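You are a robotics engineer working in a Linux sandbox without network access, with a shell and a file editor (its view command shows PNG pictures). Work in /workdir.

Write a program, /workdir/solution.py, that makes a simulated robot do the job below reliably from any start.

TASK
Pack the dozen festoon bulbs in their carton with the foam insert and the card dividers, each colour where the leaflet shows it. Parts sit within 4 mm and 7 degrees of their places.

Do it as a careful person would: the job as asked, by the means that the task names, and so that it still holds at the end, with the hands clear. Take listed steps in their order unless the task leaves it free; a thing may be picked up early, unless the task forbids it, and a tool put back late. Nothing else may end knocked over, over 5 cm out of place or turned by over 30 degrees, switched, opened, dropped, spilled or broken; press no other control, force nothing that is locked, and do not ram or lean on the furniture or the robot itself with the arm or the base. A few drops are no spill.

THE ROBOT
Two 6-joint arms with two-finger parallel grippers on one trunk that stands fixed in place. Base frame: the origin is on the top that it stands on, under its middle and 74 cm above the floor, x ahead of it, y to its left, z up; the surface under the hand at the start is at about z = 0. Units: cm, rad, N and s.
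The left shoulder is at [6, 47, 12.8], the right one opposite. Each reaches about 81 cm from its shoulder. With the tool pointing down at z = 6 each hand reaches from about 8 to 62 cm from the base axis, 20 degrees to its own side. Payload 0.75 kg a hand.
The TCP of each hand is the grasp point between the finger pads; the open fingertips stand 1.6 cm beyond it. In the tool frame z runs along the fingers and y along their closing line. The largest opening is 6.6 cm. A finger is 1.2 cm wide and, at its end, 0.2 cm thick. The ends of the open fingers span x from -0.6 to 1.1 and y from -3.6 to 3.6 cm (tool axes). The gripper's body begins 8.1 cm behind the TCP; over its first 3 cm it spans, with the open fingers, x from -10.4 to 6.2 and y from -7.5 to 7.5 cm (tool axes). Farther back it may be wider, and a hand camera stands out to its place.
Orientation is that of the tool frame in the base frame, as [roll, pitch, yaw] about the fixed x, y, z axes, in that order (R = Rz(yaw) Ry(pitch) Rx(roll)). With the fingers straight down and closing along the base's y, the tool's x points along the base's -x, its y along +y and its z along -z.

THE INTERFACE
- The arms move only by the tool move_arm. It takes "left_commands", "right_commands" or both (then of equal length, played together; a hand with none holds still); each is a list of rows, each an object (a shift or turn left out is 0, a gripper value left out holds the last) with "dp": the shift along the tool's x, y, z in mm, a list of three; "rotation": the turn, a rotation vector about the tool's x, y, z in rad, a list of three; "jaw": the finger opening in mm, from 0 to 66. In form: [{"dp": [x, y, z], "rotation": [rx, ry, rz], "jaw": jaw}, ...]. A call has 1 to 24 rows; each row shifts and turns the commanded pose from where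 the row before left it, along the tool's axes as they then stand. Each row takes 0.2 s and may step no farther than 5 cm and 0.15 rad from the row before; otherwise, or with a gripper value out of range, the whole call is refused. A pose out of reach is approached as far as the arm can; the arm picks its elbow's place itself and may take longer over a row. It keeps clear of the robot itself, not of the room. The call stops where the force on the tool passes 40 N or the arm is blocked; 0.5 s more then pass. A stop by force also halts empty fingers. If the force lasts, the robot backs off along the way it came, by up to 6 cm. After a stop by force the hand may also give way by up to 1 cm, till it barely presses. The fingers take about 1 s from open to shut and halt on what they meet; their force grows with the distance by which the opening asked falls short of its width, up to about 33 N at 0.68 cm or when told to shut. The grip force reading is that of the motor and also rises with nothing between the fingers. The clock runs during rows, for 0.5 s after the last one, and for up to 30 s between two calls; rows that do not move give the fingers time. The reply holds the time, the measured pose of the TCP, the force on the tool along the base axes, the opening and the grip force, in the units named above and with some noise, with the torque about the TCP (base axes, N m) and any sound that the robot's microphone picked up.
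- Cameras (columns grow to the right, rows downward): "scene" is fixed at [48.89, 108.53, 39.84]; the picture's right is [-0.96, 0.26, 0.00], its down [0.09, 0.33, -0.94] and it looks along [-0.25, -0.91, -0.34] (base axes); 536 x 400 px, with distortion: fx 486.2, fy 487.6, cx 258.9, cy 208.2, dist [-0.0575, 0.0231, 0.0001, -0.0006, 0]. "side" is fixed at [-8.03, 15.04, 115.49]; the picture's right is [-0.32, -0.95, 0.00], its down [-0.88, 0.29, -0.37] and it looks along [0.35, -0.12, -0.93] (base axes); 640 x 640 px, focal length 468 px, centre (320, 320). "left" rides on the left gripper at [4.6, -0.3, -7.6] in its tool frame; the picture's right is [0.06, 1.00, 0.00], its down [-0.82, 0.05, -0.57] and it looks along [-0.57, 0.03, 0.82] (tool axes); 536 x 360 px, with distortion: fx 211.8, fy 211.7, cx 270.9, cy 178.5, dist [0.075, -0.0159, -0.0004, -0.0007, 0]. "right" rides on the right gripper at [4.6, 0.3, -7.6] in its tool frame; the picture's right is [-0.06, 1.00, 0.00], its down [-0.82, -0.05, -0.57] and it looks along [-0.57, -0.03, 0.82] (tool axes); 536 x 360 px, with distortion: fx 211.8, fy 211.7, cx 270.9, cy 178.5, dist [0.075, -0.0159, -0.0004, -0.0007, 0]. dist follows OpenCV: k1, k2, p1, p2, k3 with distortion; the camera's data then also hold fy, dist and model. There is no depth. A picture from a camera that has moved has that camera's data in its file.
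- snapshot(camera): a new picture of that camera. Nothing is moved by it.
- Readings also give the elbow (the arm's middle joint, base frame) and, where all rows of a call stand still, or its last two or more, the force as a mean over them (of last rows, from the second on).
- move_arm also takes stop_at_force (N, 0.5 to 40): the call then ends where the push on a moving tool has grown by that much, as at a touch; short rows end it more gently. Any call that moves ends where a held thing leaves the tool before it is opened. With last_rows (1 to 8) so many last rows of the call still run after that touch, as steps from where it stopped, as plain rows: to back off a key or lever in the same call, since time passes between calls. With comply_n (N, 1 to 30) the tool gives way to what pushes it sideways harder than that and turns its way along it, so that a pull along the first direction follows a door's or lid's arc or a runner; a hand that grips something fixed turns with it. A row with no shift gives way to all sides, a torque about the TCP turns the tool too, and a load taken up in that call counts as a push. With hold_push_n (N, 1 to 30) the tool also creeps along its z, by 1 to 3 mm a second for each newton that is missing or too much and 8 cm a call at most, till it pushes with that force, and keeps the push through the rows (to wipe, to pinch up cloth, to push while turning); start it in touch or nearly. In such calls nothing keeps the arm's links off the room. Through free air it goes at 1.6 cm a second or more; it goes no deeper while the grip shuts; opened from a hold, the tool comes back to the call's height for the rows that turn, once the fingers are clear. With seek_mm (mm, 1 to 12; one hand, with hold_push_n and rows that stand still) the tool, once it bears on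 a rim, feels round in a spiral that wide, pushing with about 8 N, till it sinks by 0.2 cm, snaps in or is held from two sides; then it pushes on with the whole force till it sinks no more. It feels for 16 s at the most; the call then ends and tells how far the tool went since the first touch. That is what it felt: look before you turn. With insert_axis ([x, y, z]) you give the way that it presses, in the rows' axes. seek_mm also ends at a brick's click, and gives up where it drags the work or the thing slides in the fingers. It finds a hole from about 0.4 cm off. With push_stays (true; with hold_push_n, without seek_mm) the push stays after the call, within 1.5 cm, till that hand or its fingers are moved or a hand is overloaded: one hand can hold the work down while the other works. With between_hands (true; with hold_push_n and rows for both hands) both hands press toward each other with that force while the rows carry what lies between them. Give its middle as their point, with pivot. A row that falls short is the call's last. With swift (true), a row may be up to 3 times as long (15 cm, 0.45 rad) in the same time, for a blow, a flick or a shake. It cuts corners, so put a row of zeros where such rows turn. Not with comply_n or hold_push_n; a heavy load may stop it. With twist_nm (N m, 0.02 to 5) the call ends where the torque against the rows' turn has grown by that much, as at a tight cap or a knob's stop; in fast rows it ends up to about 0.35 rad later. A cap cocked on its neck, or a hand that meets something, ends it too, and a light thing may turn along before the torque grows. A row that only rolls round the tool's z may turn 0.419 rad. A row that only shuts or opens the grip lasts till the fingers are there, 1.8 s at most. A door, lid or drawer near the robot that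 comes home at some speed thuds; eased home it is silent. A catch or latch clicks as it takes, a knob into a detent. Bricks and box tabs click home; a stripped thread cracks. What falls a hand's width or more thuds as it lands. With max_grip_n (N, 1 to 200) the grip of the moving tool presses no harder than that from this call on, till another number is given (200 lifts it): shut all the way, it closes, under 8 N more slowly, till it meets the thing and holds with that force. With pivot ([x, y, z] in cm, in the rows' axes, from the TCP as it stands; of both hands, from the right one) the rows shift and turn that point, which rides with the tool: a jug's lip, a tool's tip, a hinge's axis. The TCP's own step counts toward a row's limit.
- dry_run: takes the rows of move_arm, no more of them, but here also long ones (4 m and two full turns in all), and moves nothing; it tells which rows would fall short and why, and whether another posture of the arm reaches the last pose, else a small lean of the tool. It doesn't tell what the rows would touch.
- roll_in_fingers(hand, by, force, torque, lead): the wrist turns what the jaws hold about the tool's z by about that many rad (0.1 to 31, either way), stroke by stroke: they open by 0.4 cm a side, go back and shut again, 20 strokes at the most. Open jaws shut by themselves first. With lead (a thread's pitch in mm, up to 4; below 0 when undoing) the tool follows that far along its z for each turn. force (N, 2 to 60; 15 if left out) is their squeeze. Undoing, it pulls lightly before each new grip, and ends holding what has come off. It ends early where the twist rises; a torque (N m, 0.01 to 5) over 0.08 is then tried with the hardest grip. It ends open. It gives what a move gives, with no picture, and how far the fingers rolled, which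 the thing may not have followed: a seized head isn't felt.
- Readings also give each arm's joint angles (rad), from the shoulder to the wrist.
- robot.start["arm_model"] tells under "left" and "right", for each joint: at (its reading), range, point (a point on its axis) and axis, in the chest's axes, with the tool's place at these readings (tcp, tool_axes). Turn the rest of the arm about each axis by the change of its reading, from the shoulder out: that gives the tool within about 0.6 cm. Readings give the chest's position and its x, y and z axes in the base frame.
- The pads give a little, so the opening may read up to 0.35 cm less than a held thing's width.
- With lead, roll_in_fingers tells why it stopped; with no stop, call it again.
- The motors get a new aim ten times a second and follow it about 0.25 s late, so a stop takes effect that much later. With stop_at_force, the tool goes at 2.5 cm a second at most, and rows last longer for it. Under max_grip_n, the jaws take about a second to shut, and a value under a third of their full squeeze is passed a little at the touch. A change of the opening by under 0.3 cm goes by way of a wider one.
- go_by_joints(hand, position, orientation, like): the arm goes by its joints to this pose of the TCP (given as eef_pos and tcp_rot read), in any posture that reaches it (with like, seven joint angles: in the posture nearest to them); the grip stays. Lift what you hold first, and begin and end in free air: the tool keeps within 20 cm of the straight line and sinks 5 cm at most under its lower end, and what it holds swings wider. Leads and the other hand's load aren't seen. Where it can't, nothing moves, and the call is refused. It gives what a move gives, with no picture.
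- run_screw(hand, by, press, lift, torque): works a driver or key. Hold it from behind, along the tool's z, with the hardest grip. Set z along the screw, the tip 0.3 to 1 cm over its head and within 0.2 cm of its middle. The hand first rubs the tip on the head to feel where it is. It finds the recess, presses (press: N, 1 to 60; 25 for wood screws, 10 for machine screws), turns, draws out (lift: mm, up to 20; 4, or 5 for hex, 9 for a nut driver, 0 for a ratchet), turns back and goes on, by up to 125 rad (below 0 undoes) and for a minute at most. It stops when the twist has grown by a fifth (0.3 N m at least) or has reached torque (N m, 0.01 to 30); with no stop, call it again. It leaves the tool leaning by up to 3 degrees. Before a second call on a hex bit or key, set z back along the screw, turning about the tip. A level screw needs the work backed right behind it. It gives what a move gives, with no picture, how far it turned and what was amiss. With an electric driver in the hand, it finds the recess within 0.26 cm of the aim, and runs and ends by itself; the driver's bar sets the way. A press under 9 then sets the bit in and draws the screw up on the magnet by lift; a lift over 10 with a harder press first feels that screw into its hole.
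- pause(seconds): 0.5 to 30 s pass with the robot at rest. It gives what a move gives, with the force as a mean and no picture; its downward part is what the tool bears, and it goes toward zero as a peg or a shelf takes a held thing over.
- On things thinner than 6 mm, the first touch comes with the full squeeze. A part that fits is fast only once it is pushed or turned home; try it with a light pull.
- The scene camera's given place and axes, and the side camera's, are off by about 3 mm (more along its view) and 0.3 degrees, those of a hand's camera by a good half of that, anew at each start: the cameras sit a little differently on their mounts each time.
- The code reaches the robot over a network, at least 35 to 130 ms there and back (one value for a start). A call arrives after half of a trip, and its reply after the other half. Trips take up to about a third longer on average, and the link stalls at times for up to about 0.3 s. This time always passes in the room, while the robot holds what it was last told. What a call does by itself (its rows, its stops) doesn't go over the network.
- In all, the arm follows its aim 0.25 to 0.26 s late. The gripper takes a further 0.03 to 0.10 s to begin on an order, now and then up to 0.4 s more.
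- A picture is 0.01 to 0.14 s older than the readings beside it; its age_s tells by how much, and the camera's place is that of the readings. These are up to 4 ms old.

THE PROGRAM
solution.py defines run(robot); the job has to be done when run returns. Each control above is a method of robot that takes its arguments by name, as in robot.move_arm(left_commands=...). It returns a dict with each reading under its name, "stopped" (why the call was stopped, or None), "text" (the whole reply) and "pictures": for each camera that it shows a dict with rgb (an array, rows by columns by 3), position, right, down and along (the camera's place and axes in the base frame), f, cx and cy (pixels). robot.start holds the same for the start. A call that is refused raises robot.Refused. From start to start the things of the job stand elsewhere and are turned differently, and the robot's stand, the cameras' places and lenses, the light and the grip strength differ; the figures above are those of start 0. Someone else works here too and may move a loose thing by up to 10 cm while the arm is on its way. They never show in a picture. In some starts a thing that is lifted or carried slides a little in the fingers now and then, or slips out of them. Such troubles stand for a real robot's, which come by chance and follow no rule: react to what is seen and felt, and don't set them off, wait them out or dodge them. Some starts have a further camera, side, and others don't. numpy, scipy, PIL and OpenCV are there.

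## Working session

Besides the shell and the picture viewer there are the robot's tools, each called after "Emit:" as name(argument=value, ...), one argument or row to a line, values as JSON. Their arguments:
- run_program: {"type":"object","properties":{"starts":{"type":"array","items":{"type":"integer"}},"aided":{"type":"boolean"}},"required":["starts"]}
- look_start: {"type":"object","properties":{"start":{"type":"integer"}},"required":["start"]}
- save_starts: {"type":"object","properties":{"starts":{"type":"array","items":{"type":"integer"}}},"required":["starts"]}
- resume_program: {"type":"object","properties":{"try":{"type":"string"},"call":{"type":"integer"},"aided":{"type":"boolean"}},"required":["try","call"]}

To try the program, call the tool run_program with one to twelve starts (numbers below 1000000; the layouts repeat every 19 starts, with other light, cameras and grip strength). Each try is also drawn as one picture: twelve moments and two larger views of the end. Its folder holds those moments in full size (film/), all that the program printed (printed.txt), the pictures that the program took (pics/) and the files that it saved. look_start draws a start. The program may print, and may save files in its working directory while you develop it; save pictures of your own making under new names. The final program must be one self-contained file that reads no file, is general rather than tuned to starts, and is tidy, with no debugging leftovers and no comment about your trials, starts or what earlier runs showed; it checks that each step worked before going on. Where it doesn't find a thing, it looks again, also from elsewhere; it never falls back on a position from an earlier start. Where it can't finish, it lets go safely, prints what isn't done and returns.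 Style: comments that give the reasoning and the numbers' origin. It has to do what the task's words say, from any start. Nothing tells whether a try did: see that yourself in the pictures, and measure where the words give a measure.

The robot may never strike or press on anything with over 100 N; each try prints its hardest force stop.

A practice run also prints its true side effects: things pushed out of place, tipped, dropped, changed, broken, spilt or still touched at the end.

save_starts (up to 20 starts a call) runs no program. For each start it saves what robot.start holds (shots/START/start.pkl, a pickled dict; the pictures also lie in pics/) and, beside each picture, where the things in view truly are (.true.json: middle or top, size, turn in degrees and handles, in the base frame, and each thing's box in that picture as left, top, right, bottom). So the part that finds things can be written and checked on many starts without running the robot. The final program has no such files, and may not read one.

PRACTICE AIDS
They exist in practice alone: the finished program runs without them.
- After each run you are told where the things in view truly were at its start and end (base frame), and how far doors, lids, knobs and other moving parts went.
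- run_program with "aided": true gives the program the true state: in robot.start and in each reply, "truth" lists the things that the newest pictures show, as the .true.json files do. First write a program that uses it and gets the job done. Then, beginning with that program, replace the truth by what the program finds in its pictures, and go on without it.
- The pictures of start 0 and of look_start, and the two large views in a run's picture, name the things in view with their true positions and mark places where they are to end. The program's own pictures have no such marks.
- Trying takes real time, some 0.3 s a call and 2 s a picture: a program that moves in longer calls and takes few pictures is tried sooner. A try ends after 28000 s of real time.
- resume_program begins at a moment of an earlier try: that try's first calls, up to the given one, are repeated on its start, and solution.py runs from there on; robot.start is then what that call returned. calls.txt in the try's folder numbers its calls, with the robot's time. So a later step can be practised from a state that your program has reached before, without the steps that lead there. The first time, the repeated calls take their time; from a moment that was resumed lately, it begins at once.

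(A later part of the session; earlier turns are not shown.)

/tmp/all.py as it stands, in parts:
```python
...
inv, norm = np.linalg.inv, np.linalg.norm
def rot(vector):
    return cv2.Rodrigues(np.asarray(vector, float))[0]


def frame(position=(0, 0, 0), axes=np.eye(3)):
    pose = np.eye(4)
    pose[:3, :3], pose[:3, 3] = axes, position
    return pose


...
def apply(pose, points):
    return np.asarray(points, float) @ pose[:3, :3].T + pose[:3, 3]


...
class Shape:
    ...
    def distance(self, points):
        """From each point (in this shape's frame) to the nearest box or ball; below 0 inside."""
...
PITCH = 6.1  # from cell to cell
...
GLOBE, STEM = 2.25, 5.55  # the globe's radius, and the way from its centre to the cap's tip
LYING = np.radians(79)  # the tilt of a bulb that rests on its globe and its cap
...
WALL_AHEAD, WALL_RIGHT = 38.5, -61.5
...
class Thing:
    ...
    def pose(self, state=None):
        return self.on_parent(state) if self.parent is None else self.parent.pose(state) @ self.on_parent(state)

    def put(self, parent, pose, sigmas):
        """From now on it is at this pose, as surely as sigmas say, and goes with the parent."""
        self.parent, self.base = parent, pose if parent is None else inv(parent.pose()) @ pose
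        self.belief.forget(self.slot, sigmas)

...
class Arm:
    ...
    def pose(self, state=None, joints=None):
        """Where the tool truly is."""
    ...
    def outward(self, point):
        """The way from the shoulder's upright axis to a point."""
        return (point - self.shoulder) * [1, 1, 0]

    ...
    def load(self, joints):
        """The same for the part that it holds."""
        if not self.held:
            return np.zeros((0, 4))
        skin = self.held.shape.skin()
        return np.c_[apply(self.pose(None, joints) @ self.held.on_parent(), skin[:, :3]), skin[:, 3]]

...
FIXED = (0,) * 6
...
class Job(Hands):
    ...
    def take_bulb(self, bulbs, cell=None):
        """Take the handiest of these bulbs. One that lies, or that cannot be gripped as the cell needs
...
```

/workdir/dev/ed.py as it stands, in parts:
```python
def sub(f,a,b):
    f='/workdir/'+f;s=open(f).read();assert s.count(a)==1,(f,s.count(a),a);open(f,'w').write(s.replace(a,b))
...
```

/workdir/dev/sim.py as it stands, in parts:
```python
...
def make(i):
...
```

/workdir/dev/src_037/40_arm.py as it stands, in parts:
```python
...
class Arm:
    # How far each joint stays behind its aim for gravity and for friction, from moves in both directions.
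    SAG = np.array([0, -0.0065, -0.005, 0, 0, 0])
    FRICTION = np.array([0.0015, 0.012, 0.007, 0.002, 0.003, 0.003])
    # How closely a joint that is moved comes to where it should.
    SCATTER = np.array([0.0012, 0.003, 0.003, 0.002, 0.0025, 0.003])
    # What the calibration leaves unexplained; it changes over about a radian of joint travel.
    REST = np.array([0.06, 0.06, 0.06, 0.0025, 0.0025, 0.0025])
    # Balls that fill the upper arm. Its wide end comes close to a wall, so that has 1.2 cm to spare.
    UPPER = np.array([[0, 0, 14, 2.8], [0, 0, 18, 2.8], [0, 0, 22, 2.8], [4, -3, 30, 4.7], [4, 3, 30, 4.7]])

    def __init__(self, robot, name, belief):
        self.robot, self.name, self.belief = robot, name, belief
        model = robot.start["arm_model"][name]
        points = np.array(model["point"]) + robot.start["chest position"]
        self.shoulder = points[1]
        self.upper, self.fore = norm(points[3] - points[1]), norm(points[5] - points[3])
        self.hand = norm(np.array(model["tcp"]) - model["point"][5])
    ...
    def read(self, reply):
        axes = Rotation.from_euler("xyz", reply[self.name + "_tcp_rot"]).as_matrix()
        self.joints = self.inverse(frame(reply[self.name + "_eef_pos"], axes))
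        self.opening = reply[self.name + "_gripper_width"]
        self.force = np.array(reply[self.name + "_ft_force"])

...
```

```bash
cd /workdir; python - <<'EOF'
exec(open('dev/ed.py').read())
sub('src/40_arm.py','''Its wide end comes close to a wall, so that has 1.2 cm to spare.
    UPPER = np.array([[0, 0, 14, 2.8], [0, 0, 18, 2.8], [0, 0, 22, 2.8], [4, -3, 30, 4.7], [4, 3, 30, 4.7]])''','''Its wide end swings close to a wall, where no camera
    # checks on it, so that has 2.2 cm to spare.
    UPPER = np.array([[0, 0, 14, 2.8], [0, 0, 18, 2.8], [0, 0, 22, 2.8], [4, -3, 30, 5.7], [4, 3, 30, 5.7]])''')
EOF
cd dev; export OMP_NUM_THREADS=1 OPENBLAS_NUM_THREADS=1; (timeout 570 python sim.py 0 1 2 3 4 5 6 7 8 > /tmp/s1.txt 2>&1 & timeout 570 python sim.py 9 10 11 12 13 14 15 16 17 18 > /tmp/s2.txt 2>&1; wait); cut -c1-150 /tmp/s1.txt /tmp/s2.txt
```

```text
0 done 405 2441 15 29 s
1 Trying again: no green bulb was found. ['persist', 'pack_bulb']
1 Trying again: no green bulb was found. ['persist', 'pack_bulb']
1 Trying again: no green bulb was found. ['persist', 'pack_bulb']
1 FAILED a green bulb
1 done 384 2235 4 27 s
2 done 404 2431 28 31 s
3 done 413 2392 16 45 s
4 done 410 2369 29 42 s
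5 stand right [15. -3.  6.]
5 done 433 2515 28 49 s
6 done 399 2351 47 34 s
7 done 409 2414 16 41 s
8 done 429 2499 1 64 s
9 done 409 2369 23 40 s
10 done 413 2485 31 42 s
11 done 404 2383 13 34 s
12 done 401 2396 37 30 s
13 stand right [12. -9.  6.]
13 done 430 2572 42 55 s
14 stand right [15. -8.  6.]
14 done 428 2520 20 47 s
15 stand right [ 15. -11.   6.]
15 stand right [ 15. -11.   6.]
15 done 461 2706 25 100 s
16 stand right [12. -9.  6.]
16 done 432 2534 31 65 s
17 stand right [12. -9.  6.]
17 done 426 2534 15 57 s
```

```bash
cd /workdir/dev; cat > t74.py <<'EOF'
# reach of displaced, lying bulbs near the right arm's base with two elbow margins
from sim import *
rng=np.random.default_rng(int(sys.argv[1]))
for i in map(int,sys.argv[2:]):
    R,J=make(i);J.take=lambda *a:0;J.watch=lambda *a:0
    near=[b for b in J.bulbs if norm(J.right.outward(b.pose()[:3,3]))<36]
    for b in near:
        P=b.pose()
        for _ in range(30):
            p=P[:3,3]+rot(Z*rng.uniform(0,6.3))@X*rng.uniform(7,10);p[2]=GLOBE;T=frame(p,rot(Z*rng.uniform(0,6.3))@rot(Y*LYING));pts=apply(T,np.array([0*Z,-4.5*Z]))
            if 12<norm(J.right.outward(p))<32 and min((t.shape.distance(apply(inv(t.pose()),pts))-[2.3,1.4]).min() for t in J.things if t not in(b,J.bench))>0 and apply(inv(J.bench.pose()),pts)[:,1].min()>WALL_RIGHT+2.5: break
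        else: continue
        b.put(J.bench,T,FIXED);o=[]
        for r in (5.7,4.7):
            Arm.UPPER[3:,3]=r;J.tried=[]
            try: a=J.take_bulb([b],[PITCH/2,0,0]);o.append('%s %s'%(a.name,'stand' if J.site.pose()[2,2]>.9 else 'lie'))
            except Trouble as e: o.append('NO')
            if 'stand' in o[-1]: break
        print(i,p[:2].round(),o,flush=True);b.put(J.bench,P,FIXED);Arm.UPPER[3:,3]=5.7
EOF
export OMP_NUM_THREADS=1 OPENBLAS_NUM_THREADS=1; (timeout 500 python t74.py 1 0 2 6 11 12 1 > /tmp/s1.txt 2>&1 & (python sim.py 18; timeout 430 python t74.py 2 4 7 9 10 8 3 18) > /tmp/s2.txt 2>&1; wait); cut -c1-150 /tmp/s1.txt /tmp/s2.txt; python -c "
import pickle;print(len(pickle.load(open('bulbs.pkl','rb'))[1]))"
```

```text
0 [ 34. -41.] ['right lie', 'right lie']
0 [ 13. -34.] ['right lie', 'right lie']
0 [ 35. -51.] ['right lie', 'right lie']
0 [  7. -23.] ['right stand']
0 [ 12. -24.] ['right stand']
0 [ 24. -49.] ['right stand']
2 [ 23. -49.] ['right lie', 'right lie']
2 [ 18. -19.] ['right stand']
2 [ 19. -39.] ['NO', 'NO']
2 [  9. -27.] ['right stand']
2 [ 31. -46.] ['right stand']
6 [ -2. -25.] ['right stand']
6 [ 33. -50.] ['right lie', 'right lie']
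6 [ 31. -53.] ['right lie', 'right lie']
6 [ 16. -26.] ['right stand']
11 [ 30. -41.] ['right stand']
11 [ -1. -17.] ['right stand']
11 [  6. -27.] ['right stand']
11 [ 22. -42.] ['right stand']
11 [ 20. -51.] ['right lie', 'right lie']
11 [  8. -17.] ['right stand']
11 [ 35. -42.] ['right stand']
12 [ 13. -31.] ['right stand']
12 [ 22. -33.] ['right stand']
12 [ 33. -50.] ['right stand']
18 done 414 2450 28 60 s
4 [ 12. -21.] ['right stand']
4 [ 36. -47.] ['right stand']
4 [ 11. -25.] ['right stand']
4 [ 21. -40.] ['right lie', 'right lie']
4 [ 10. -16.] ['right stand']
4 [ 25. -55.] ['right stand']
7 [  4. -17.] ['right stand']
7 [ 19. -27.] ['right stand']
7 [ 32. -53.] ['right stand']
7 [ 23. -53.] ['right stand']
7 [  9. -18.] ['right lie', 'right lie']
9 [ 12. -31.] ['right lie', 'right lie']
9 [ 27. -47.] ['right stand']
9 [ 27. -49.] ['right stand']
9 [ 32. -56.] ['right stand']
9 [ 37. -48.] ['right lie', 'right lie']
10 [ 26. -56.] ['right stand']
10 [ 14. -19.] ['right stand']
10 [  6. -21.] ['right stand']
10 [ 30. -54.] ['right stand']
10 [ 24. -55.] ['right stand']
8 [ 35. -58.] ['right stand']
11
```

```bash
cd /workdir && cat dev/build.sh && dev/build.sh final; cp solution.py dev/sol_039.py; diff solution.py dev/sol_037.py; wc solution.py
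```

```text
#!/bin/bash
cd /workdir; cat src/*.py > solution.py; [ "$1" = final ] || cat dev/state.py dev/hook.py >> solution.py; python3 -m py_compile solution.py && wc -l solution.py
2089 solution.py
698,700c698,699
<     # Balls that fill the upper arm. Its wide end swings close to a wall, where no camera
<     # checks on it, so that has 2.2 cm to spare.
<     UPPER = np.array([[0, 0, 14, 2.8], [0, 0, 18, 2.8], [0, 0, 22, 2.8], [4, -3, 30, 5.7], [4, 3, 30, 5.7]])
---
>     # Balls that fill the upper arm. Its wide end comes close to a wall, so that has 1.2 cm to spare.
>     UPPER = np.array([[0, 0, 14, 2.8], [0, 0, 18, 2.8], [0, 0, 22, 2.8], [4, -3, 30, 4.7], [4, 3, 30, 4.7]])
  2089  13964 111475 solution.py
```

Emit:
run_program(
  starts=[270,271,272,274,275,276,277,278,279,280,281,292],
)

```text
start 270: the program ran to its end; ended at 1186 s after 791 calls; force stops 0; side effects: none; picture: runs/039_start270/film.png
truly, at the start (base frame, cm): foam insert middle [36.0, 47.7, 1.3], turned -146.0 degrees; long divider middle [36.0, 19.6, 3.5], turned 0.0 degrees; long divider middle [36.0, 16.0, 3.5], turned 0.0 degrees; short divider middle [36.0, 30.4, 3.0], turned 0.0 degrees; short divider middle [36.0, 26.8, 3.0], turned 0.0 degrees; short divider middle [36.0, 23.2, 3.0], turned 0.0 degrees; red festoon bulb middle [45.1, -48.2, 3.9], turned -105.0 degrees; yellow festoon bulb middle [26.8, -47.3, 3.9], turned -96.0 degrees; green festoon bulb middle [40.9, -39.2, 4.3], turned -176.0 degrees; blue festoon bulb middle [57.4, -30.4, 3.9], turned 26.0 degrees; green festoon bulb middle [40.9, -32.0, 4.3], turned -82.0 degrees; blue festoon bulb middle [12.4, -29.0, 3.9], turned 180.0 degrees; red festoon bulb middle [27.3, -32.0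, 4.3], turned 12.0 degrees; yellow festoon bulb middle [66.6, -42.0, 3.9], turned -36.0 degrees; yellow festoon bulb middle [19.1, -15.0, 3.9], turned -96.0 degrees; red festoon bulb middle [19.3, -28.4, 3.9], turned -166.0 degrees
truly, at the end (base frame, cm): foam insert middle [36.1, -1.9, 1.7], turned 90.0 degrees; long divider middle [33.1, -1.9, 4.6], turned -90.0 degrees; long divider middle [39.1, -1.9, 4.6], turned -90.0 degrees; short divider middle [36.1, 4.2, 5.1], turned 0.0 degrees; short divider middle [36.1, -1.9, 5.1], turned 0.0 degrees; short divider middle [36.1, -8.0, 5.1], turned -180.0 degrees; red festoon bulb middle [42.1, 7.3, 4.3], turned -56.0 degrees; yellow festoon bulb middle [30.0, 7.2, 4.3], turned 11.0 degrees; green festoon bulb middle [36.0, 7.2, 4.3], turned -146.0 degrees; blue festoon bulb middle [36.1, 1.0, 4.3], turned 56.0 degrees; green festoon bulb middle [30.0, -11.2, 4.3], turned -148.0 degrees; blue festoon bulb middle [30.1, -5.1, 4.3], turned 96.0 degrees; red festoon bulb middle [36.2, -5.0, 4.3], turned 23.0 degrees; yellow festoon bulb middle [36.2, -11.0, 4.3], turned -102.0 degrees; yellow festoon bulb middle [42.2, 1.2, 4.3], turned -120.0 degrees; red festoon bulb middle [29.9, 1.1, 4.3], turned -127.0 degrees
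Trying again: the red bulb did not enter its hole.
The carton is packed.

start 271: the program ran to its end; ended at 1371 s after 809 calls; force stops 0; side effects: none; picture: runs/039_start271/film.png
truly, at the start (base frame, cm): foam insert middle [35.9, 47.0, 1.3], turned -98.0 degrees; long divider middle [36.0, 19.6, 3.5], turned 0.0 degrees; long divider middle [36.0, 16.0, 3.5], turned 0.0 degrees; short divider middle [36.0, 30.4, 3.0], turned 0.0 degrees; short divider middle [36.0, 26.8, 3.0], turned 0.0 degrees; short divider middle [36.0, 23.2, 3.0], turned 0.0 degrees; red festoon bulb middle [55.9, -50.0, 3.9], turned 112.0 degrees; yellow festoon bulb middle [34.1, -32.0, 4.3], turned -81.0 degrees; green festoon bulb middle [17.3, -14.8, 3.9], turned -50.0 degrees; blue festoon bulb middle [38.6, -45.9, 3.9], turned 54.0 degrees; green festoon bulb middle [20.5, -5.2, 3.9], turned -2.0 degrees; blue festoon bulb middle [7.8, -17.8, 3.9], turned 112.0 degrees; red festoon bulb middle [21.6, -46.5, 1.9], turned 125.0 degrees; yellow festoon bulb middle [8.1, -26.8, 3.9], turned 129.0 degrees; yellow festoon bulb middle [34.1, -24.8, 4.3], turned 106.0 degrees; red festoon bulb middle [28.2, -51.0, 3.9], turned 32.0 degrees
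truly, at the end (base frame, cm): foam insert middle [36.1, -1.8, 1.7], turned 89.0 degrees; long divider middle [33.1, -1.8, 4.6], turned -90.0 degrees; long divider middle [39.2, -1.9, 4.6], turned -90.0 degrees; short divider middle [36.2, 4.3, 5.1], turned -1.0 degrees; short divider middle [36.2, -1.8, 5.1], turned -1.0 degrees; short divider middle [36.2, -7.9, 5.1], turned 179.0 degrees; red festoon bulb middle [36.1, -5.0, 4.3], turned -161.0 degrees; yellow festoon bulb middle [42.2, 1.1, 4.3], turned -64.0 degrees; green festoon bulb middle [29.9, -11.0, 4.3], turned -167.0 degrees; blue festoon bulb middle [42.2, -11.2, 4.3], turned 12.0 degrees; green festoon bulb middle [36.1, 7.2, 4.3], turned -34.0 degrees; blue festoon bulb middle [30.0, -4.9, 4.3], turned -169.0 degrees; red festoon bulb middle [30.2, 1.3, 4.3], turned -57.0 degrees; yellow festoon bulb middle [30.1, 7.3, 4.3], turned -90.0 degrees; yellow festoon bulb middle [36.0, -11.1, 4.3], turned 22.0 degrees; red festoon bulb middle [42.2, 7.2, 4.3], turned 120.0 degrees
Trying again: the red bulb is not where it was.
The carton is packed.

start 272: the program ran to its end; ended at 1270 s after 814 calls; force stops 0; side effects: none; picture: runs/039_start272/film.png
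truly, at the start (base frame, cm): foam insert middle [32.2, 53.4, 1.3], turned 105.0 degrees; long divider middle [36.0, 24.6, 3.5], turned 0.0 degrees; long divider middle [36.0, 21.0, 3.5], turned 0.0 degrees; short divider middle [36.0, 35.4, 3.0], turned 0.0 degrees; short divider middle [36.0, 31.8, 3.0], turned 0.0 degrees; short divider middle [36.0, 28.2, 3.0], turned 0.0 degrees; red festoon bulb middle [29.1, -44.4, 3.9], turned 110.0 degrees; yellow festoon bulb middle [8.0, -10.2, 3.9], turned 77.0 degrees; green festoon bulb middle [7.4, -24.4, 3.9], turned 2.0 degrees; blue festoon bulb middle [47.7, -34.2, 4.3], turned -129.0 degrees; green festoon bulb middle [16.7, -10.2, 3.9], turned 87.0 degrees; blue festoon bulb middle [60.8, -18.5, 3.9], turned 171.0 degrees; red festoon bulb middle [18.0, -2.8, 3.9], turned -48.0 degrees; yellow festoon bulb middle [18.8, -34.1, 3.9], turned 97.0 degrees; yellow festoon bulb middle [49.4, -41.9, 3.9], turned -4.0 degrees; red festoon bulb middle [37.9, -46.9, 3.9], turned 168.0 degrees
truly, at the end (base frame, cm): foam insert middle [36.0, 3.0, 1.7], turned -90.0 degrees; long divider middle [32.9, 3.1, 4.6], turned -90.0 degrees; long divider middle [39.0, 3.1, 4.6], turned -90.0 degrees; short divider middle [36.0, 9.2, 5.1], turned 0.0 degrees; short divider middle [36.0, 3.1, 5.1], turned 0.0 degrees; short divider middle [36.0, -3.0, 5.1], turned 0.0 degrees; red festoon bulb middle [29.9, 6.1, 4.3], turned -125.0 degrees; yellow festoon bulb middle [35.9, -6.2, 4.3], turned -57.0 degrees; green festoon bulb middle [29.9, -6.3, 4.3], turned -11.0 degrees; blue festoon bulb middle [42.0, -6.1, 4.3], turned 169.0 degrees; green festoon bulb middle [36.0, 12.2, 4.3], turned 78.0 degrees; blue festoon bulb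 middle [29.9, -0.2, 4.3], turned -79.0 degrees; red festoon bulb middle [42.1, 12.2, 4.3], turned -94.0 degrees; yellow festoon bulb middle [29.9, 12.1, 4.3], turned -56.0 degrees; yellow festoon bulb middle [42.1, 6.0, 4.3], turned 33.0 degrees; red festoon bulb middle [35.9, -0.2, 4.3], turned -145.0 degrees
Trying again: the foam insert is not where it was.
Trying again: the yellow bulb did not enter its hole.
Trying again: the right arm does not reach far enough.
The carton is packed.

start 274: the program ran to its end; ended at 1324 s after 807 calls; force stops 0; side effects: none; picture: runs/039_start274/film.png
truly, at the start (base frame, cm): foam insert middle [35.9, 42.3, 1.3], turned 46.0 degrees; long divider middle [36.0, 14.6, 3.5], turned 0.0 degrees; long divider middle [36.0, 11.0, 3.5], turned 0.0 degrees; short divider middle [36.0, 25.4, 3.0], turned 0.0 degrees; short divider middle [36.0, 21.8, 3.0], turned 0.0 degrees; short divider middle [36.0, 18.2, 3.0], turned 0.0 degrees; red festoon bulb middle [57.2, -31.8, 3.9], turned -86.0 degrees; yellow festoon bulb middle [45.5, -52.0, 3.9], turned -172.0 degrees; green festoon bulb middle [56.1, -40.0, 3.9], turned -146.0 degrees; blue festoon bulb middle [38.8, -51.8, 3.9], turned -89.0 degrees; green festoon bulb middle [21.6, -52.4, 3.9], turned 82.0 degrees; blue festoon bulb middle [33.2, -24.4, 3.9], turned 129.0 degrees; red festoon bulb middle [15.9, -18.0, 3.9], turned 17.0 degrees; yellow festoon bulb middle [34.1, -37.0, 4.3], turned 59.0 degrees; yellow festoon bulb middle [18.2, 5.1, 3.9], turned 61.0 degrees; red festoon bulb middle [25.1, -23.5, 3.9], turned -100.0 degrees
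truly, at the end (base frame, cm): foam insert middle [36.1, -6.9, 1.7], turned -90.0 degrees; long divider middle [33.1, -6.8, 4.6], turned -90.0 degrees; long divider middle [39.2, -6.8, 4.6], turned -90.0 degrees; short divider middle [36.1, -0.7, 5.1], turned 0.0 degrees; short divider middle [36.1, -6.8, 5.1], turned 180.0 degrees; short divider middle [36.1, -12.9, 5.1], turned 180.0 degrees; red festoon bulb middle [30.1, -3.8, 4.3], turned 4.0 degrees; yellow festoon bulb middle [36.2, -16.0, 4.3], turned 149.0 degrees; green festoon bulb middle [30.1, -16.1, 4.3], turned -80.0 degrees; blue festoon bulb middle [36.1, -3.9, 4.3], turned -34.0 degrees; green festoon bulb middle [36.2, 2.4, 4.3], turned 29.0 degrees; blue festoon bulb middle [30.1, -10.0, 4.3], turned -149.0 degrees; red festoon bulb middle [42.3, 2.3, 4.3], turned -11.0 degrees; yellow festoon bulb middle [30.1, 2.3, 4.3], turned 173.0 degrees; yellow festoon bulb middle [42.2, -3.7, 4.3], turned 33.0 degrees; red festoon bulb middle [36.2, -9.9, 4.3], turned -104.0 degrees
Trying again: the red bulb did not enter its hole.
Trying again: the green bulb is not where it was.
The carton is packed.

start 275: the program ran to its end; ended at 1243 s after 775 calls; force stops 0; side effects: none; picture: runs/039_start275/film.png
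truly, at the start (base frame, cm): foam insert middle [34.7, 50.1, 1.3], turned -139.0 degrees; long divider middle [36.0, 19.6, 3.5], turned 0.0 degrees; long divider middle [36.0, 16.0, 3.5], turned 0.0 degrees; short divider middle [36.0, 30.4, 3.0], turned 0.0 degrees; short divider middle [36.0, 26.8, 3.0], turned 0.0 degrees; short divider middle [36.0, 23.2, 3.0], turned 0.0 degrees; red festoon bulb middle [27.3, -39.2, 4.3], turned 90.0 degrees; yellow festoon bulb middle [34.1, -39.2, 4.3], turned 137.0 degrees; green festoon bulb middle [20.0, -44.9, 3.9], turned 120.0 degrees; blue festoon bulb middle [18.8, -34.5, 3.9], turned 139.0 degrees; green festoon bulb middle [40.9, -32.0, 4.3], turned -82.0 degrees; blue festoon bulb middle [59.9, -27.9, 3.9], turned 36.0 degrees; red festoon bulb middle [9.8, -10.6, 3.9], turned -26.0 degrees; yellow festoon bulb middle [33.4, -48.5, 3.9], turned 174.0 degrees; yellow festoon bulb middle [15.0, -2.6, 3.9], turned 19.0 degrees; red festoon bulb middle [49.3, -19.7, 3.9], turned -67.0 degrees
truly, at the end (base frame, cm): foam insert middle [36.0, -2.0, 1.7], turned 90.0 degrees; long divider middle [32.9, -2.0, 4.6], turned -90.0 degrees; long divider middle [39.0, -2.0, 4.6], turned -90.0 degrees; short divider middle [36.0, 4.1, 5.1], turned 0.0 degrees; short divider middle [36.0, -2.0, 5.1], turned 0.0 degrees; short divider middle [36.0, -8.1, 5.1], turned 179.0 degrees; red festoon bulb middle [29.9, 1.0, 4.3], turned -155.0 degrees; yellow festoon bulb middle [35.9, -11.0, 4.3], turned 78.0 degrees; green festoon bulb middle [36.1, 7.2, 4.3], turned 9.0 degrees; blue festoon bulb middle [35.9, 1.0, 4.3], turned -11.0 degrees; green festoon bulb middle [42.0, -5.1, 4.3], turned -57.0 degrees; blue festoon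 bulb middle [29.9, -5.0, 4.3], turned 116.0 degrees; red festoon bulb middle [42.1, 7.1, 4.3], turned -65.0 degrees; yellow festoon bulb middle [29.8, 7.2, 4.3], turned -49.0 degrees; yellow festoon bulb middle [42.0, 1.0, 4.3], turned -12.0 degrees; red festoon bulb middle [36.0, -5.2, 4.3], turned -55.0 degrees
Trying again: the blue bulb is not where it was.
The carton is packed.

start 276: the program ran to its end; ended at 1234 s after 764 calls; force stops 0; side effects: none; picture: runs/039_start276/film.png
truly, at the start (base frame, cm): foam insert middle [32.7, 49.6, 1.3], turned 147.0 degrees; long divider middle [36.0, 19.6, 3.5], turned 0.0 degrees; long divider middle [36.0, 16.0, 3.5], turned 0.0 degrees; short divider middle [36.0, 30.4, 3.0], turned 0.0 degrees; short divider middle [36.0, 26.8, 3.0], turned 0.0 degrees; short divider middle [36.0, 23.2, 3.0], turned 0.0 degrees; red festoon bulb middle [21.6, -14.4, 3.9], turned 123.0 degrees; yellow festoon bulb middle [62.2, -32.7, 3.9], turned 167.0 degrees; green festoon bulb middle [42.3, -51.9, 3.9], turned -6.0 degrees; blue festoon bulb middle [26.8, -48.6, 3.9], turned -72.0 degrees; green festoon bulb middle [8.7, -26.1, 3.9], turned -92.0 degrees; blue festoon bulb middle [50.7, -50.1, 3.9], turned -158.0 degrees; red festoon bulb middle [10.0, -14.9, 3.9], turned 100.0 degrees; yellow festoon bulb middle [34.1, -32.0, 4.3], turned 59.0 degrees; yellow festoon bulb middle [20.0, -47.3, 3.9], turned 177.0 degrees; red festoon bulb middle [35.4, -49.0, 3.9], turned -170.0 degrees
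truly, at the end (base frame, cm): foam insert middle [36.0, -1.9, 1.7], turned -90.0 degrees; long divider middle [33.0, -1.9, 4.6], turned -90.0 degrees; long divider middle [39.1, -1.9, 4.6], turned -90.0 degrees; short divider middle [36.1, 4.2, 5.1], turned 0.0 degrees; short divider middle [36.1, -1.9, 5.1], turned 0.0 degrees; short divider middle [36.1, -8.0, 5.1], turned -180.0 degrees; red festoon bulb middle [35.9, -4.9, 4.3], turned 102.0 degrees; yellow festoon bulb middle [36.0, -11.0, 4.3], turned 106.0 degrees; green festoon bulb middle [42.1, -4.9, 4.3], turned 46.0 degrees; blue festoon bulb middle [29.9, -5.0, 4.3], turned 99.0 degrees; green festoon bulb middle [35.9, 7.2, 4.3], turned 11.0 degrees; blue festoon bulb middle [36.0, 1.1, 4.3], turned -108.0 degrees; red festoon bulb middle [42.0, 7.3, 4.3], turned 59.0 degrees; yellow festoon bulb middle [42.0, 1.2, 4.3], turned 78.0 degrees; yellow festoon bulb middle [30.0, 7.3, 4.3], turned 154.0 degrees; red festoon bulb middle [30.0, 1.1, 4.3], turned -34.0 degrees
The carton is packed.

start 277: the program ran to its end; ended at 1197 s after 744 calls; force stops 0; side effects: none; picture: runs/039_start277/film.png
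truly, at the start (base frame, cm): foam insert middle [32.3, 51.5, 1.3], turned 18.0 degrees; long divider middle [31.0, 24.6, 3.5], turned 0.0 degrees; long divider middle [31.0, 21.0, 3.5], turned 0.0 degrees; short divider middle [31.0, 35.4, 3.0], turned 0.0 degrees; short divider middle [31.0, 31.8, 3.0], turned 0.0 degrees; short divider middle [31.0, 28.2, 3.0], turned 0.0 degrees; red festoon bulb middle [22.3, -34.2, 4.3], turned 90.0 degrees; yellow festoon bulb middle [29.1, -34.2, 4.3], turned 137.0 degrees; green festoon bulb middle [15.7, -27.8, 3.9], turned 34.0 degrees; blue festoon bulb middle [35.8, -48.3, 3.9], turned 137.0 degrees; green festoon bulb middle [5.4, -23.0, 3.9], turned -176.0 degrees; blue festoon bulb middle [60.2, -35.8, 3.9], turned 178.0 degrees; red festoon bulb middle [27.1, -45.7, 3.9], turned -35.0 degrees; yellow festoon bulb middle [14.3, -14.0, 3.9], turned -8.0 degrees; yellow festoon bulb middle [60.7, -20.0, 3.9], turned -95.0 degrees; red festoon bulb middle [15.1, 5.3, 3.9], turned 13.0 degrees
truly, at the end (base frame, cm): foam insert middle [31.0, 3.1, 1.7], turned -90.0 degrees; long divider middle [28.0, 3.2, 4.6], turned -90.0 degrees; long divider middle [34.1, 3.2, 4.6], turned -90.0 degrees; short divider middle [31.0, 9.3, 5.1], turned 0.0 degrees; short divider middle [31.0, 3.2, 5.1], turned 0.0 degrees; short divider middle [31.1, -2.9, 5.1], turned 0.0 degrees; red festoon bulb middle [25.0, 6.1, 4.3], turned 34.0 degrees; yellow festoon bulb middle [24.9, 12.2, 4.3], turned 93.0 degrees; green festoon bulb middle [25.1, -6.0, 4.3], turned 52.0 degrees; blue festoon bulb middle [30.9, 6.1, 4.3], turned -175.0 degrees; green festoon bulb middle [30.9, 12.2, 4.3], turned -34.0 degrees; blue festoon bulb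 middle [37.0, -6.1, 4.3], turned 123.0 degrees; red festoon bulb middle [31.0, 0.1, 4.3], turned -10.0 degrees; yellow festoon bulb middle [31.0, -5.9, 4.3], turned -100.0 degrees; yellow festoon bulb middle [37.0, 6.1, 4.3], turned -79.0 degrees; red festoon bulb middle [37.1, 12.4, 4.3], turned -23.0 degrees
Trying again: the green bulb did not enter its hole.
The carton is packed.

start 278: the program ran to its end; ended at 1262 s after 771 calls; force stops 0; side effects: none; picture: runs/039_start278/film.png
truly, at the start (base frame, cm): foam insert middle [30.2, 51.7, 1.3], turned 99.0 degrees; long divider middle [36.0, 24.6, 3.5], turned 0.0 degrees; long divider middle [36.0, 21.0, 3.5], turned 0.0 degrees; short divider middle [36.0, 35.4, 3.0], turned 0.0 degrees; short divider middle [36.0, 31.8, 3.0], turned 0.0 degrees; short divider middle [36.0, 28.2, 3.0], turned 0.0 degrees; red festoon bulb middle [37.0, -42.8, 3.9], turned 12.0 degrees; yellow festoon bulb middle [34.1, -34.2, 4.3], turned 137.0 degrees; green festoon bulb middle [44.8, -45.7, 3.9], turned 114.0 degrees; blue festoon bulb middle [58.9, -41.3, 3.9], turned -91.0 degrees; green festoon bulb middle [19.3, -26.6, 3.9], turned 148.0 degrees; blue festoon bulb middle [66.1, -23.3, 3.9], turned 103.0 degrees; red festoon bulb middle [27.3, -27.0, 4.3], turned 12.0 degrees; yellow festoon bulb middle [34.1, -27.0, 4.3], turned 59.0 degrees; yellow festoon bulb middle [27.4, -44.5, 3.9], turned -62.0 degrees; red festoon bulb middle [19.8, -2.3, 3.9], turned 100.0 degrees
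truly, at the end (base frame, cm): foam insert middle [36.0, 3.1, 1.7], turned -90.0 degrees; long divider middle [33.0, 3.1, 4.6], turned -90.0 degrees; long divider middle [39.1, 3.1, 4.6], turned -90.0 degrees; short divider middle [36.0, 9.2, 5.1], turned 0.0 degrees; short divider middle [36.0, 3.1, 5.1], turned -1.0 degrees; short divider middle [36.1, -3.0, 5.1], turned -1.0 degrees; red festoon bulb middle [36.1, 0.0, 4.3], turned 141.0 degrees; yellow festoon bulb middle [36.1, -6.1, 4.3], turned 34.0 degrees; green festoon bulb middle [42.2, 0.1, 4.3], turned 158.0 degrees; blue festoon bulb middle [42.2, -6.0, 4.3], turned -144.0 degrees; green festoon bulb middle [36.0, 12.1, 4.3], turned -77.0 degrees; blue festoon bulb middle [36.1, 6.1, 4.3], turned 127.0 degrees; red festoon bulb middle [30.0, 6.0, 4.3], turned 177.0 degrees; yellow festoon bulb middle [29.8, 12.1, 4.3], turned 101.0 degrees; yellow festoon bulb middle [42.1, 6.3, 4.3], turned -35.0 degrees; red festoon bulb middle [42.1, 12.4, 4.3], turned 86.0 degrees
Trying again: the short divider is not home.
The carton is packed.

start 279: the program ran to its end; ended at 1299 s after 810 calls; force stops 0; side effects: none; picture: runs/039_start279/film.png
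truly, at the start (base frame, cm): foam insert middle [42.7, 47.8, 1.3], turned 103.0 degrees; long divider middle [36.0, 19.6, 3.5], turned 0.0 degrees; long divider middle [36.0, 16.0, 3.5], turned 0.0 degrees; short divider middle [36.0, 30.4, 3.0], turned 0.0 degrees; short divider middle [36.0, 26.8, 3.0], turned 0.0 degrees; short divider middle [36.0, 23.2, 3.0], turned 0.0 degrees; red festoon bulb middle [61.6, -40.9, 3.9], turned -135.0 degrees; yellow festoon bulb middle [44.9, -45.1, 3.9], turned -27.0 degrees; green festoon bulb middle [13.0, -19.7, 3.9], turned -39.0 degrees; blue festoon bulb middle [36.2, -51.1, 3.9], turned 87.0 degrees; green festoon bulb middle [27.0, -51.9, 3.9], turned 3.0 degrees; blue festoon bulb middle [53.2, -35.6, 3.9], turned 88.0 degrees; red festoon bulb middle [36.2, -20.0, 3.9], turned 142.0 degrees; yellow festoon bulb middle [34.1, -32.0, 4.3], turned 59.0 degrees; yellow festoon bulb middle [59.7, -31.1, 3.9], turned 81.0 degrees; red festoon bulb middle [7.9, -32.2, 1.9], turned 31.0 degrees
truly, at the end (base frame, cm): foam insert middle [36.0, -2.0, 1.7], turned -90.0 degrees; long divider middle [32.9, -1.9, 4.6], turned -90.0 degrees; long divider middle [39.0, -2.0, 4.6], turned -90.0 degrees; short divider middle [36.0, 4.1, 5.1], turned -1.0 degrees; short divider middle [36.0, -1.9, 5.1], turned -1.0 degrees; short divider middle [36.0, -8.1, 5.1], turned 180.0 degrees; red festoon bulb middle [42.1, 7.1, 4.3], turned -98.0 degrees; yellow festoon bulb middle [29.9, 7.1, 4.3], turned 113.0 degrees; green festoon bulb middle [29.8, -11.3, 4.3], turned 144.0 degrees; blue festoon bulb middle [30.0, -5.0, 4.3], turned -125.0 degrees; green festoon bulb middle [36.1, 7.2, 4.3], turned 58.0 degrees; blue festoon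 bulb middle [42.0, -11.1, 4.3], turned 32.0 degrees; red festoon bulb middle [35.9, -5.1, 4.3], turned 147.0 degrees; yellow festoon bulb middle [36.0, -11.0, 4.3], turned -11.0 degrees; yellow festoon bulb middle [42.1, 1.1, 4.3], turned 104.0 degrees; red festoon bulb middle [29.8, 1.0, 4.3], turned 95.0 degrees
Trying again: the yellow bulb is not where it was.
The carton is packed.

start 280: the program ran to its end; ended at 1356 s after 857 calls; force stops 0; side effects: none; picture: runs/039_start280/film.png
truly, at the start (base frame, cm): foam insert middle [43.8, 52.1, 1.3], turned 32.0 degrees; long divider middle [36.0, 19.6, 3.5], turned 0.0 degrees; long divider middle [36.0, 16.0, 3.5], turned 0.0 degrees; short divider middle [36.0, 30.4, 3.0], turned 0.0 degrees; short divider middle [36.0, 26.8, 3.0], turned 0.0 degrees; short divider middle [36.0, 23.2, 3.0], turned 0.0 degrees; red festoon bulb middle [34.5, -19.2, 3.9], turned -94.0 degrees; yellow festoon bulb middle [41.8, -19.0, 3.9], turned -11.0 degrees; green festoon bulb middle [7.1, -30.9, 3.9], turned 106.0 degrees; blue festoon bulb middle [8.0, -21.3, 3.9], turned 15.0 degrees; green festoon bulb middle [47.7, -50.0, 3.9], turned 132.0 degrees; blue festoon bulb middle [52.2, -30.1, 3.9], turned -153.0 degrees; red festoon bulb middle [17.5, -18.5, 3.9], turned -178.0 degrees; yellow festoon bulb middle [16.3, -6.1, 3.9], turned 137.0 degrees; yellow festoon bulb middle [15.4, -46.5, 4.3], turned 13.0 degrees; red festoon bulb middle [29.9, -48.8, 3.9], turned 23.0 degrees
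truly, at the end (base frame, cm): foam insert middle [36.0, -1.9, 1.7], turned -90.0 degrees; long divider middle [33.0, -1.9, 4.6], turned -90.0 degrees; long divider middle [39.1, -1.9, 4.6], turned -90.0 degrees; short divider middle [36.0, 4.2, 5.1], turned 0.0 degrees; short divider middle [36.0, -1.9, 5.1], turned 0.0 degrees; short divider middle [36.1, -8.0, 5.1], turned -179.0 degrees; red festoon bulb middle [42.0, 7.2, 4.3], turned -94.0 degrees; yellow festoon bulb middle [42.1, 1.0, 4.3], turned -18.0 degrees; green festoon bulb middle [29.9, -11.0, 4.3], turned 8.0 degrees; blue festoon bulb middle [30.0, -5.1, 4.3], turned 8.0 degrees; green festoon bulb middle [42.0, -5.1, 4.3], turned -179.0 degrees; blue festoon bulb middle [36.0, 1.0, 4.3], turned -127.0 degrees; red festoon bulb middle [29.8, 1.1, 4.3], turned -123.0 degrees; yellow festoon bulb middle [36.1, -11.0, 4.3], turned 87.0 degrees; yellow festoon bulb middle [29.9, 7.3, 4.3], turned -106.0 degrees; red festoon bulb middle [35.9, -5.0, 4.3], turned 74.0 degrees
Trying again: the short divider did not enter its slot.
Trying again: the yellow bulb is not where it was.
The carton is packed.

start 281: the program ran to its end; ended at 1639 s after 960 calls; force stops 0; side effects: none; picture: runs/039_start281/film.png
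truly, at the start (base frame, cm): foam insert middle [31.8, 40.2, 1.3], turned 10.0 degrees; long divider middle [36.0, 14.6, 3.5], turned 0.0 degrees; long divider middle [36.0, 11.0, 3.5], turned 0.0 degrees; short divider middle [36.0, 25.4, 3.0], turned 0.0 degrees; short divider middle [36.0, 21.8, 3.0], turned 0.0 degrees; short divider middle [36.0, 18.2, 3.0], turned 0.0 degrees; red festoon bulb middle [12.8, -38.5, 4.3], turned -87.0 degrees; yellow festoon bulb middle [15.8, -50.6, 4.3], turned 115.0 degrees; green festoon bulb middle [43.8, -52.7, 3.9], turned 19.0 degrees; blue festoon bulb middle [47.7, -44.2, 4.3], turned -129.0 degrees; green festoon bulb middle [24.9, -52.5, 3.9], turned 180.0 degrees; blue festoon bulb middle [51.3, -54.3, 3.9], turned -37.0 degrees; red festoon bulb middle [16.1, -18.8, 3.9], turned 169.0 degrees; yellow festoon bulb middle [65.9, -37.4, 3.9], turned -175.0 degrees; yellow festoon bulb middle [49.9, -21.5, 3.9], turned -118.0 degrees; red festoon bulb middle [16.9, -8.4, 3.9], turned -56.0 degrees
truly, at the end (base frame, cm): foam insert middle [36.1, -6.8, 1.7], turned -90.0 degrees; long divider middle [33.1, -6.8, 4.6], turned -90.0 degrees; long divider middle [39.2, -6.9, 4.6], turned -90.0 degrees; short divider middle [36.2, -0.8, 5.1], turned -1.0 degrees; short divider middle [36.2, -6.9, 5.1], turned 179.0 degrees; short divider middle [36.2, -13.0, 5.1], turned 179.0 degrees; red festoon bulb middle [30.0, -3.9, 4.3], turned 10.0 degrees; yellow festoon bulb middle [30.1, 2.3, 4.3], turned 32.0 degrees; green festoon bulb middle [42.1, -9.9, 4.3], turned 75.0 degrees; blue festoon bulb middle [36.1, -3.8, 4.3], turned -87.0 degrees; green festoon bulb middle [30.1, -15.9, 4.3], turned 146.0 degrees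; blue festoon bulb middle [42.0, -16.0, 4.3], turned -78.0 degrees; red festoon bulb middle [36.0, -9.9, 4.3], turned 146.0 degrees; yellow festoon bulb middle [42.2, -3.8, 4.3], turned -154.0 degrees; yellow festoon bulb middle [35.9, -15.9, 4.3], turned 98.0 degrees; red festoon bulb middle [42.2, 2.3, 4.3], turned -77.0 degrees
Trying again: the right arm was stopped: stopped in row 8 (right hand): the held thing left the tool; the commanded pose is now the measured one.
Trying again: the yellow bulb is not between the fingers.
The carton is packed.

start 292: the program ran to its end; ended at 1230 s after 739 calls; force stops 0; side effects: none; picture: runs/039_start292/film.png
truly, at the start (base frame, cm): foam insert middle [36.7, 49.2, 1.3], turned 129.0 degrees; long divider middle [36.0, 19.6, 3.5], turned 0.0 degrees; long divider middle [36.0, 16.0, 3.5], turned 0.0 degrees; short divider middle [36.0, 30.4, 3.0], turned 0.0 degrees; short divider middle [36.0, 26.8, 3.0], turned 0.0 degrees; short divider middle [36.0, 23.2, 3.0], turned 0.0 degrees; red festoon bulb middle [10.3, -22.4, 3.9], turned 141.0 degrees; yellow festoon bulb middle [64.2, -27.1, 3.9], turned 33.0 degrees; green festoon bulb middle [40.9, -39.2, 4.3], turned -176.0 degrees; blue festoon bulb middle [52.9, -40.7, 3.9], turned -61.0 degrees; green festoon bulb middle [36.7, -19.8, 3.9], turned 70.0 degrees; blue festoon bulb middle [47.7, -32.0, 4.3], turned -35.0 degrees; red festoon bulb middle [27.3, -32.0, 4.3], turned 12.0 degrees; yellow festoon bulb middle [19.7, -46.0, 3.9], turned 71.0 degrees; yellow festoon bulb middle [21.5, 1.3, 3.9], turned 100.0 degrees; red festoon bulb middle [40.3, -49.1, 3.9], turned 26.0 degrees
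truly, at the end (base frame, cm): foam insert middle [36.0, -2.0, 1.7], turned -90.0 degrees; long divider middle [33.0, -2.0, 4.6], turned -90.0 degrees; long divider middle [39.1, -1.8, 4.6], turned -90.0 degrees; short divider middle [36.1, 4.3, 5.1], turned 2.0 degrees; short divider middle [36.1, -1.9, 5.1], turned 1.0 degrees; short divider middle [36.1, -7.9, 5.1], turned -178.0 degrees; red festoon bulb middle [30.0, 0.9, 4.3], turned -101.0 degrees; yellow festoon bulb middle [42.1, 1.2, 4.3], turned 57.0 degrees; green festoon bulb middle [42.1, -4.9, 4.3], turned -146.0 degrees; blue festoon bulb middle [42.1, -11.0, 4.3], turned -114.0 degrees; green festoon bulb middle [35.9, 7.2, 4.3], turned 75.0 degrees; blue festoon bulb middle [35.9, 1.0, 4.3], turned -11.0 degrees; red festoon bulb middle [36.0, -5.1, 4.3], turned 21.0 degrees; yellow festoon bulb middle [30.0, 7.2, 4.3], turned -10.0 degrees; yellow festoon bulb middle [36.0, -11.1, 4.3], turned 11.0 degrees; red festoon bulb middle [42.2, 7.3, 4.3], turned 77.0 degrees
The carton is packed.
```

```bash
cd /workdir; cat dev/meas.py; head -c 600 dev/end037.txt; echo; cat dev/m.py; for s in 270 281; do ls runs/039_start$s/pics/*_right.png | sort -V | tail -4; done; ls runs/039_start270 | head
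```

```text
import sys, numpy as np
P=6.1; chart="RYGB GBRY YRBG".split()
for line in open(sys.argv[1]):
    w=line.split(); c=np.array([float(w[1]),float(w[2])]); pt=lambda s: np.array([float(v) for v in s.split(',')])
    f=pt(w[4]); cards=[pt(s) for s in w[6:8]+w[9:12]]; bulbs=[(s[0],pt(s[1:])) for s in w[13:]]
    nomc=[np.array(v) for v in [(-P/2,0),(P/2,0),(0,P),(0,0),(0,-P)]]
    ok=True; rows=[]
    for col,p in bulbs:
        r=int(round(1-(p[0]-c[0])/P)); k=int(round(1.5-(p[1]-c[1])/P)); ok&=chart[r][k]==col
        rows.append(p-np.array([(1-r)*P,(1.5-k)*P]))
    rows=np.array(rows); cs=np.array(cards)-nomc
    carton=c+np.clip(f-c,-0.1,0.1)
    o=lambda a,ref: 10*np.linalg.norm(a-ref,axis=1).max()
    print(w[0],'colours',ok,'foam off',np.round(10*(f-c),1),'| bulbs vs foam %.1f  vs carton~ %.1f  vs nest %.1f | cards vs foam %.1f vs nest %.1f'%(o(rows,f),o(rows,carton),o(rows,c),o(cs,f),o(cs,c)), 'mean bulb-foam',np.round(10*(rows.mean(0)-f),1))
247 31 3 F 31.2,3.1 L 28.1,3.2 34.2,3.1 S 31.2,9.3 31.2,3.2 31.2,-2.9 B R25.1,6.2 Y25.0,12.1 G37.2,0.1 B25.1,-0.1 G31.2,12.2 B37.4,-6.2 R37.3,12.1 Y31.1,-6.0 Y37.3,6.0 R31.2,0.1
248 36 3 F 36.0,3.1 L 32.9,3.2 39.0,3.1 S 36.0,9.3 36.0,3.2 36.0,-3.0 B R42.1,12.2 Y35.9,-6.0 G29.8,-6.1 B29.8,-0.1 G35.9,12.3 B35.8,6.1 R35.9,0.0 Y29.8,12.4 Y41.9,6.1 R29.8,6.1
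249 36 3 F 36.0,3.1 L 32.9,3.1 39.0,3.1 S 36.0,9.2 36.0,3.1 36.0,-3.0 B R36.1,0.0 Y42.0,6.1 G35.9,12.2 B35.9,6.1 G42.0,0.1 B42.1,-5.9 R29.9,6.0 Y35.9,-6.0 Y29.7,12.2 R42.0,12.3
250 36 -2 F 36.0,-1.9 L 32.9,-1.9 39.0,-1.9 S 36.0,4.2 36.0,-1.9 36
# montage: m.py out cols scale files...
import sys,cv2,numpy as np,os
def montage(ims,cols,sc=1,labels=None):
    ims=[cv2.resize(i,None,fx=sc,fy=sc,interpolation=cv2.INTER_CUBIC if sc>1 else cv2.INTER_AREA) for i in ims]
    if labels:
        for i,l in zip(ims,labels): cv2.putText(i,str(l),(3,i.shape[0]-5),0,0.45,(0,255,255),1)
    h=max(i.shape[0] for i in ims);w=max(i.shape[1] for i in ims)
    ims=[cv2.copyMakeBorder(i,0,h-i.shape[0],0,w-i.shape[1],0) for i in ims]
    while len(ims)%cols: ims.append(np.zeros_like(ims[0]))
    return np.vstack([np.hstack(ims[i:i+cols]) for i in range(0,len(ims),cols)])
if __name__=='__main__':
    fs=sys.argv[4:]
    cv2.imwrite(sys.argv[1],montage([cv2.imread(f) for f in fs],int(sys.argv[2]),float(sys.argv[3]),[os.path.basename(f) for f in fs]))
runs/039_start270/pics/838_right.png
runs/039_start270/pics/840_right.png
runs/039_start270/pics/842_right.png
runs/039_start270/pics/844_right.png
runs/039_start281/pics/1014_right.png
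runs/039_start281/pics/1016_right.png
runs/039_start281/pics/1018_right.png
runs/039_start281/pics/1020_right.png
calls.txt
film
film.png
pics
printed.txt
solution.py
```

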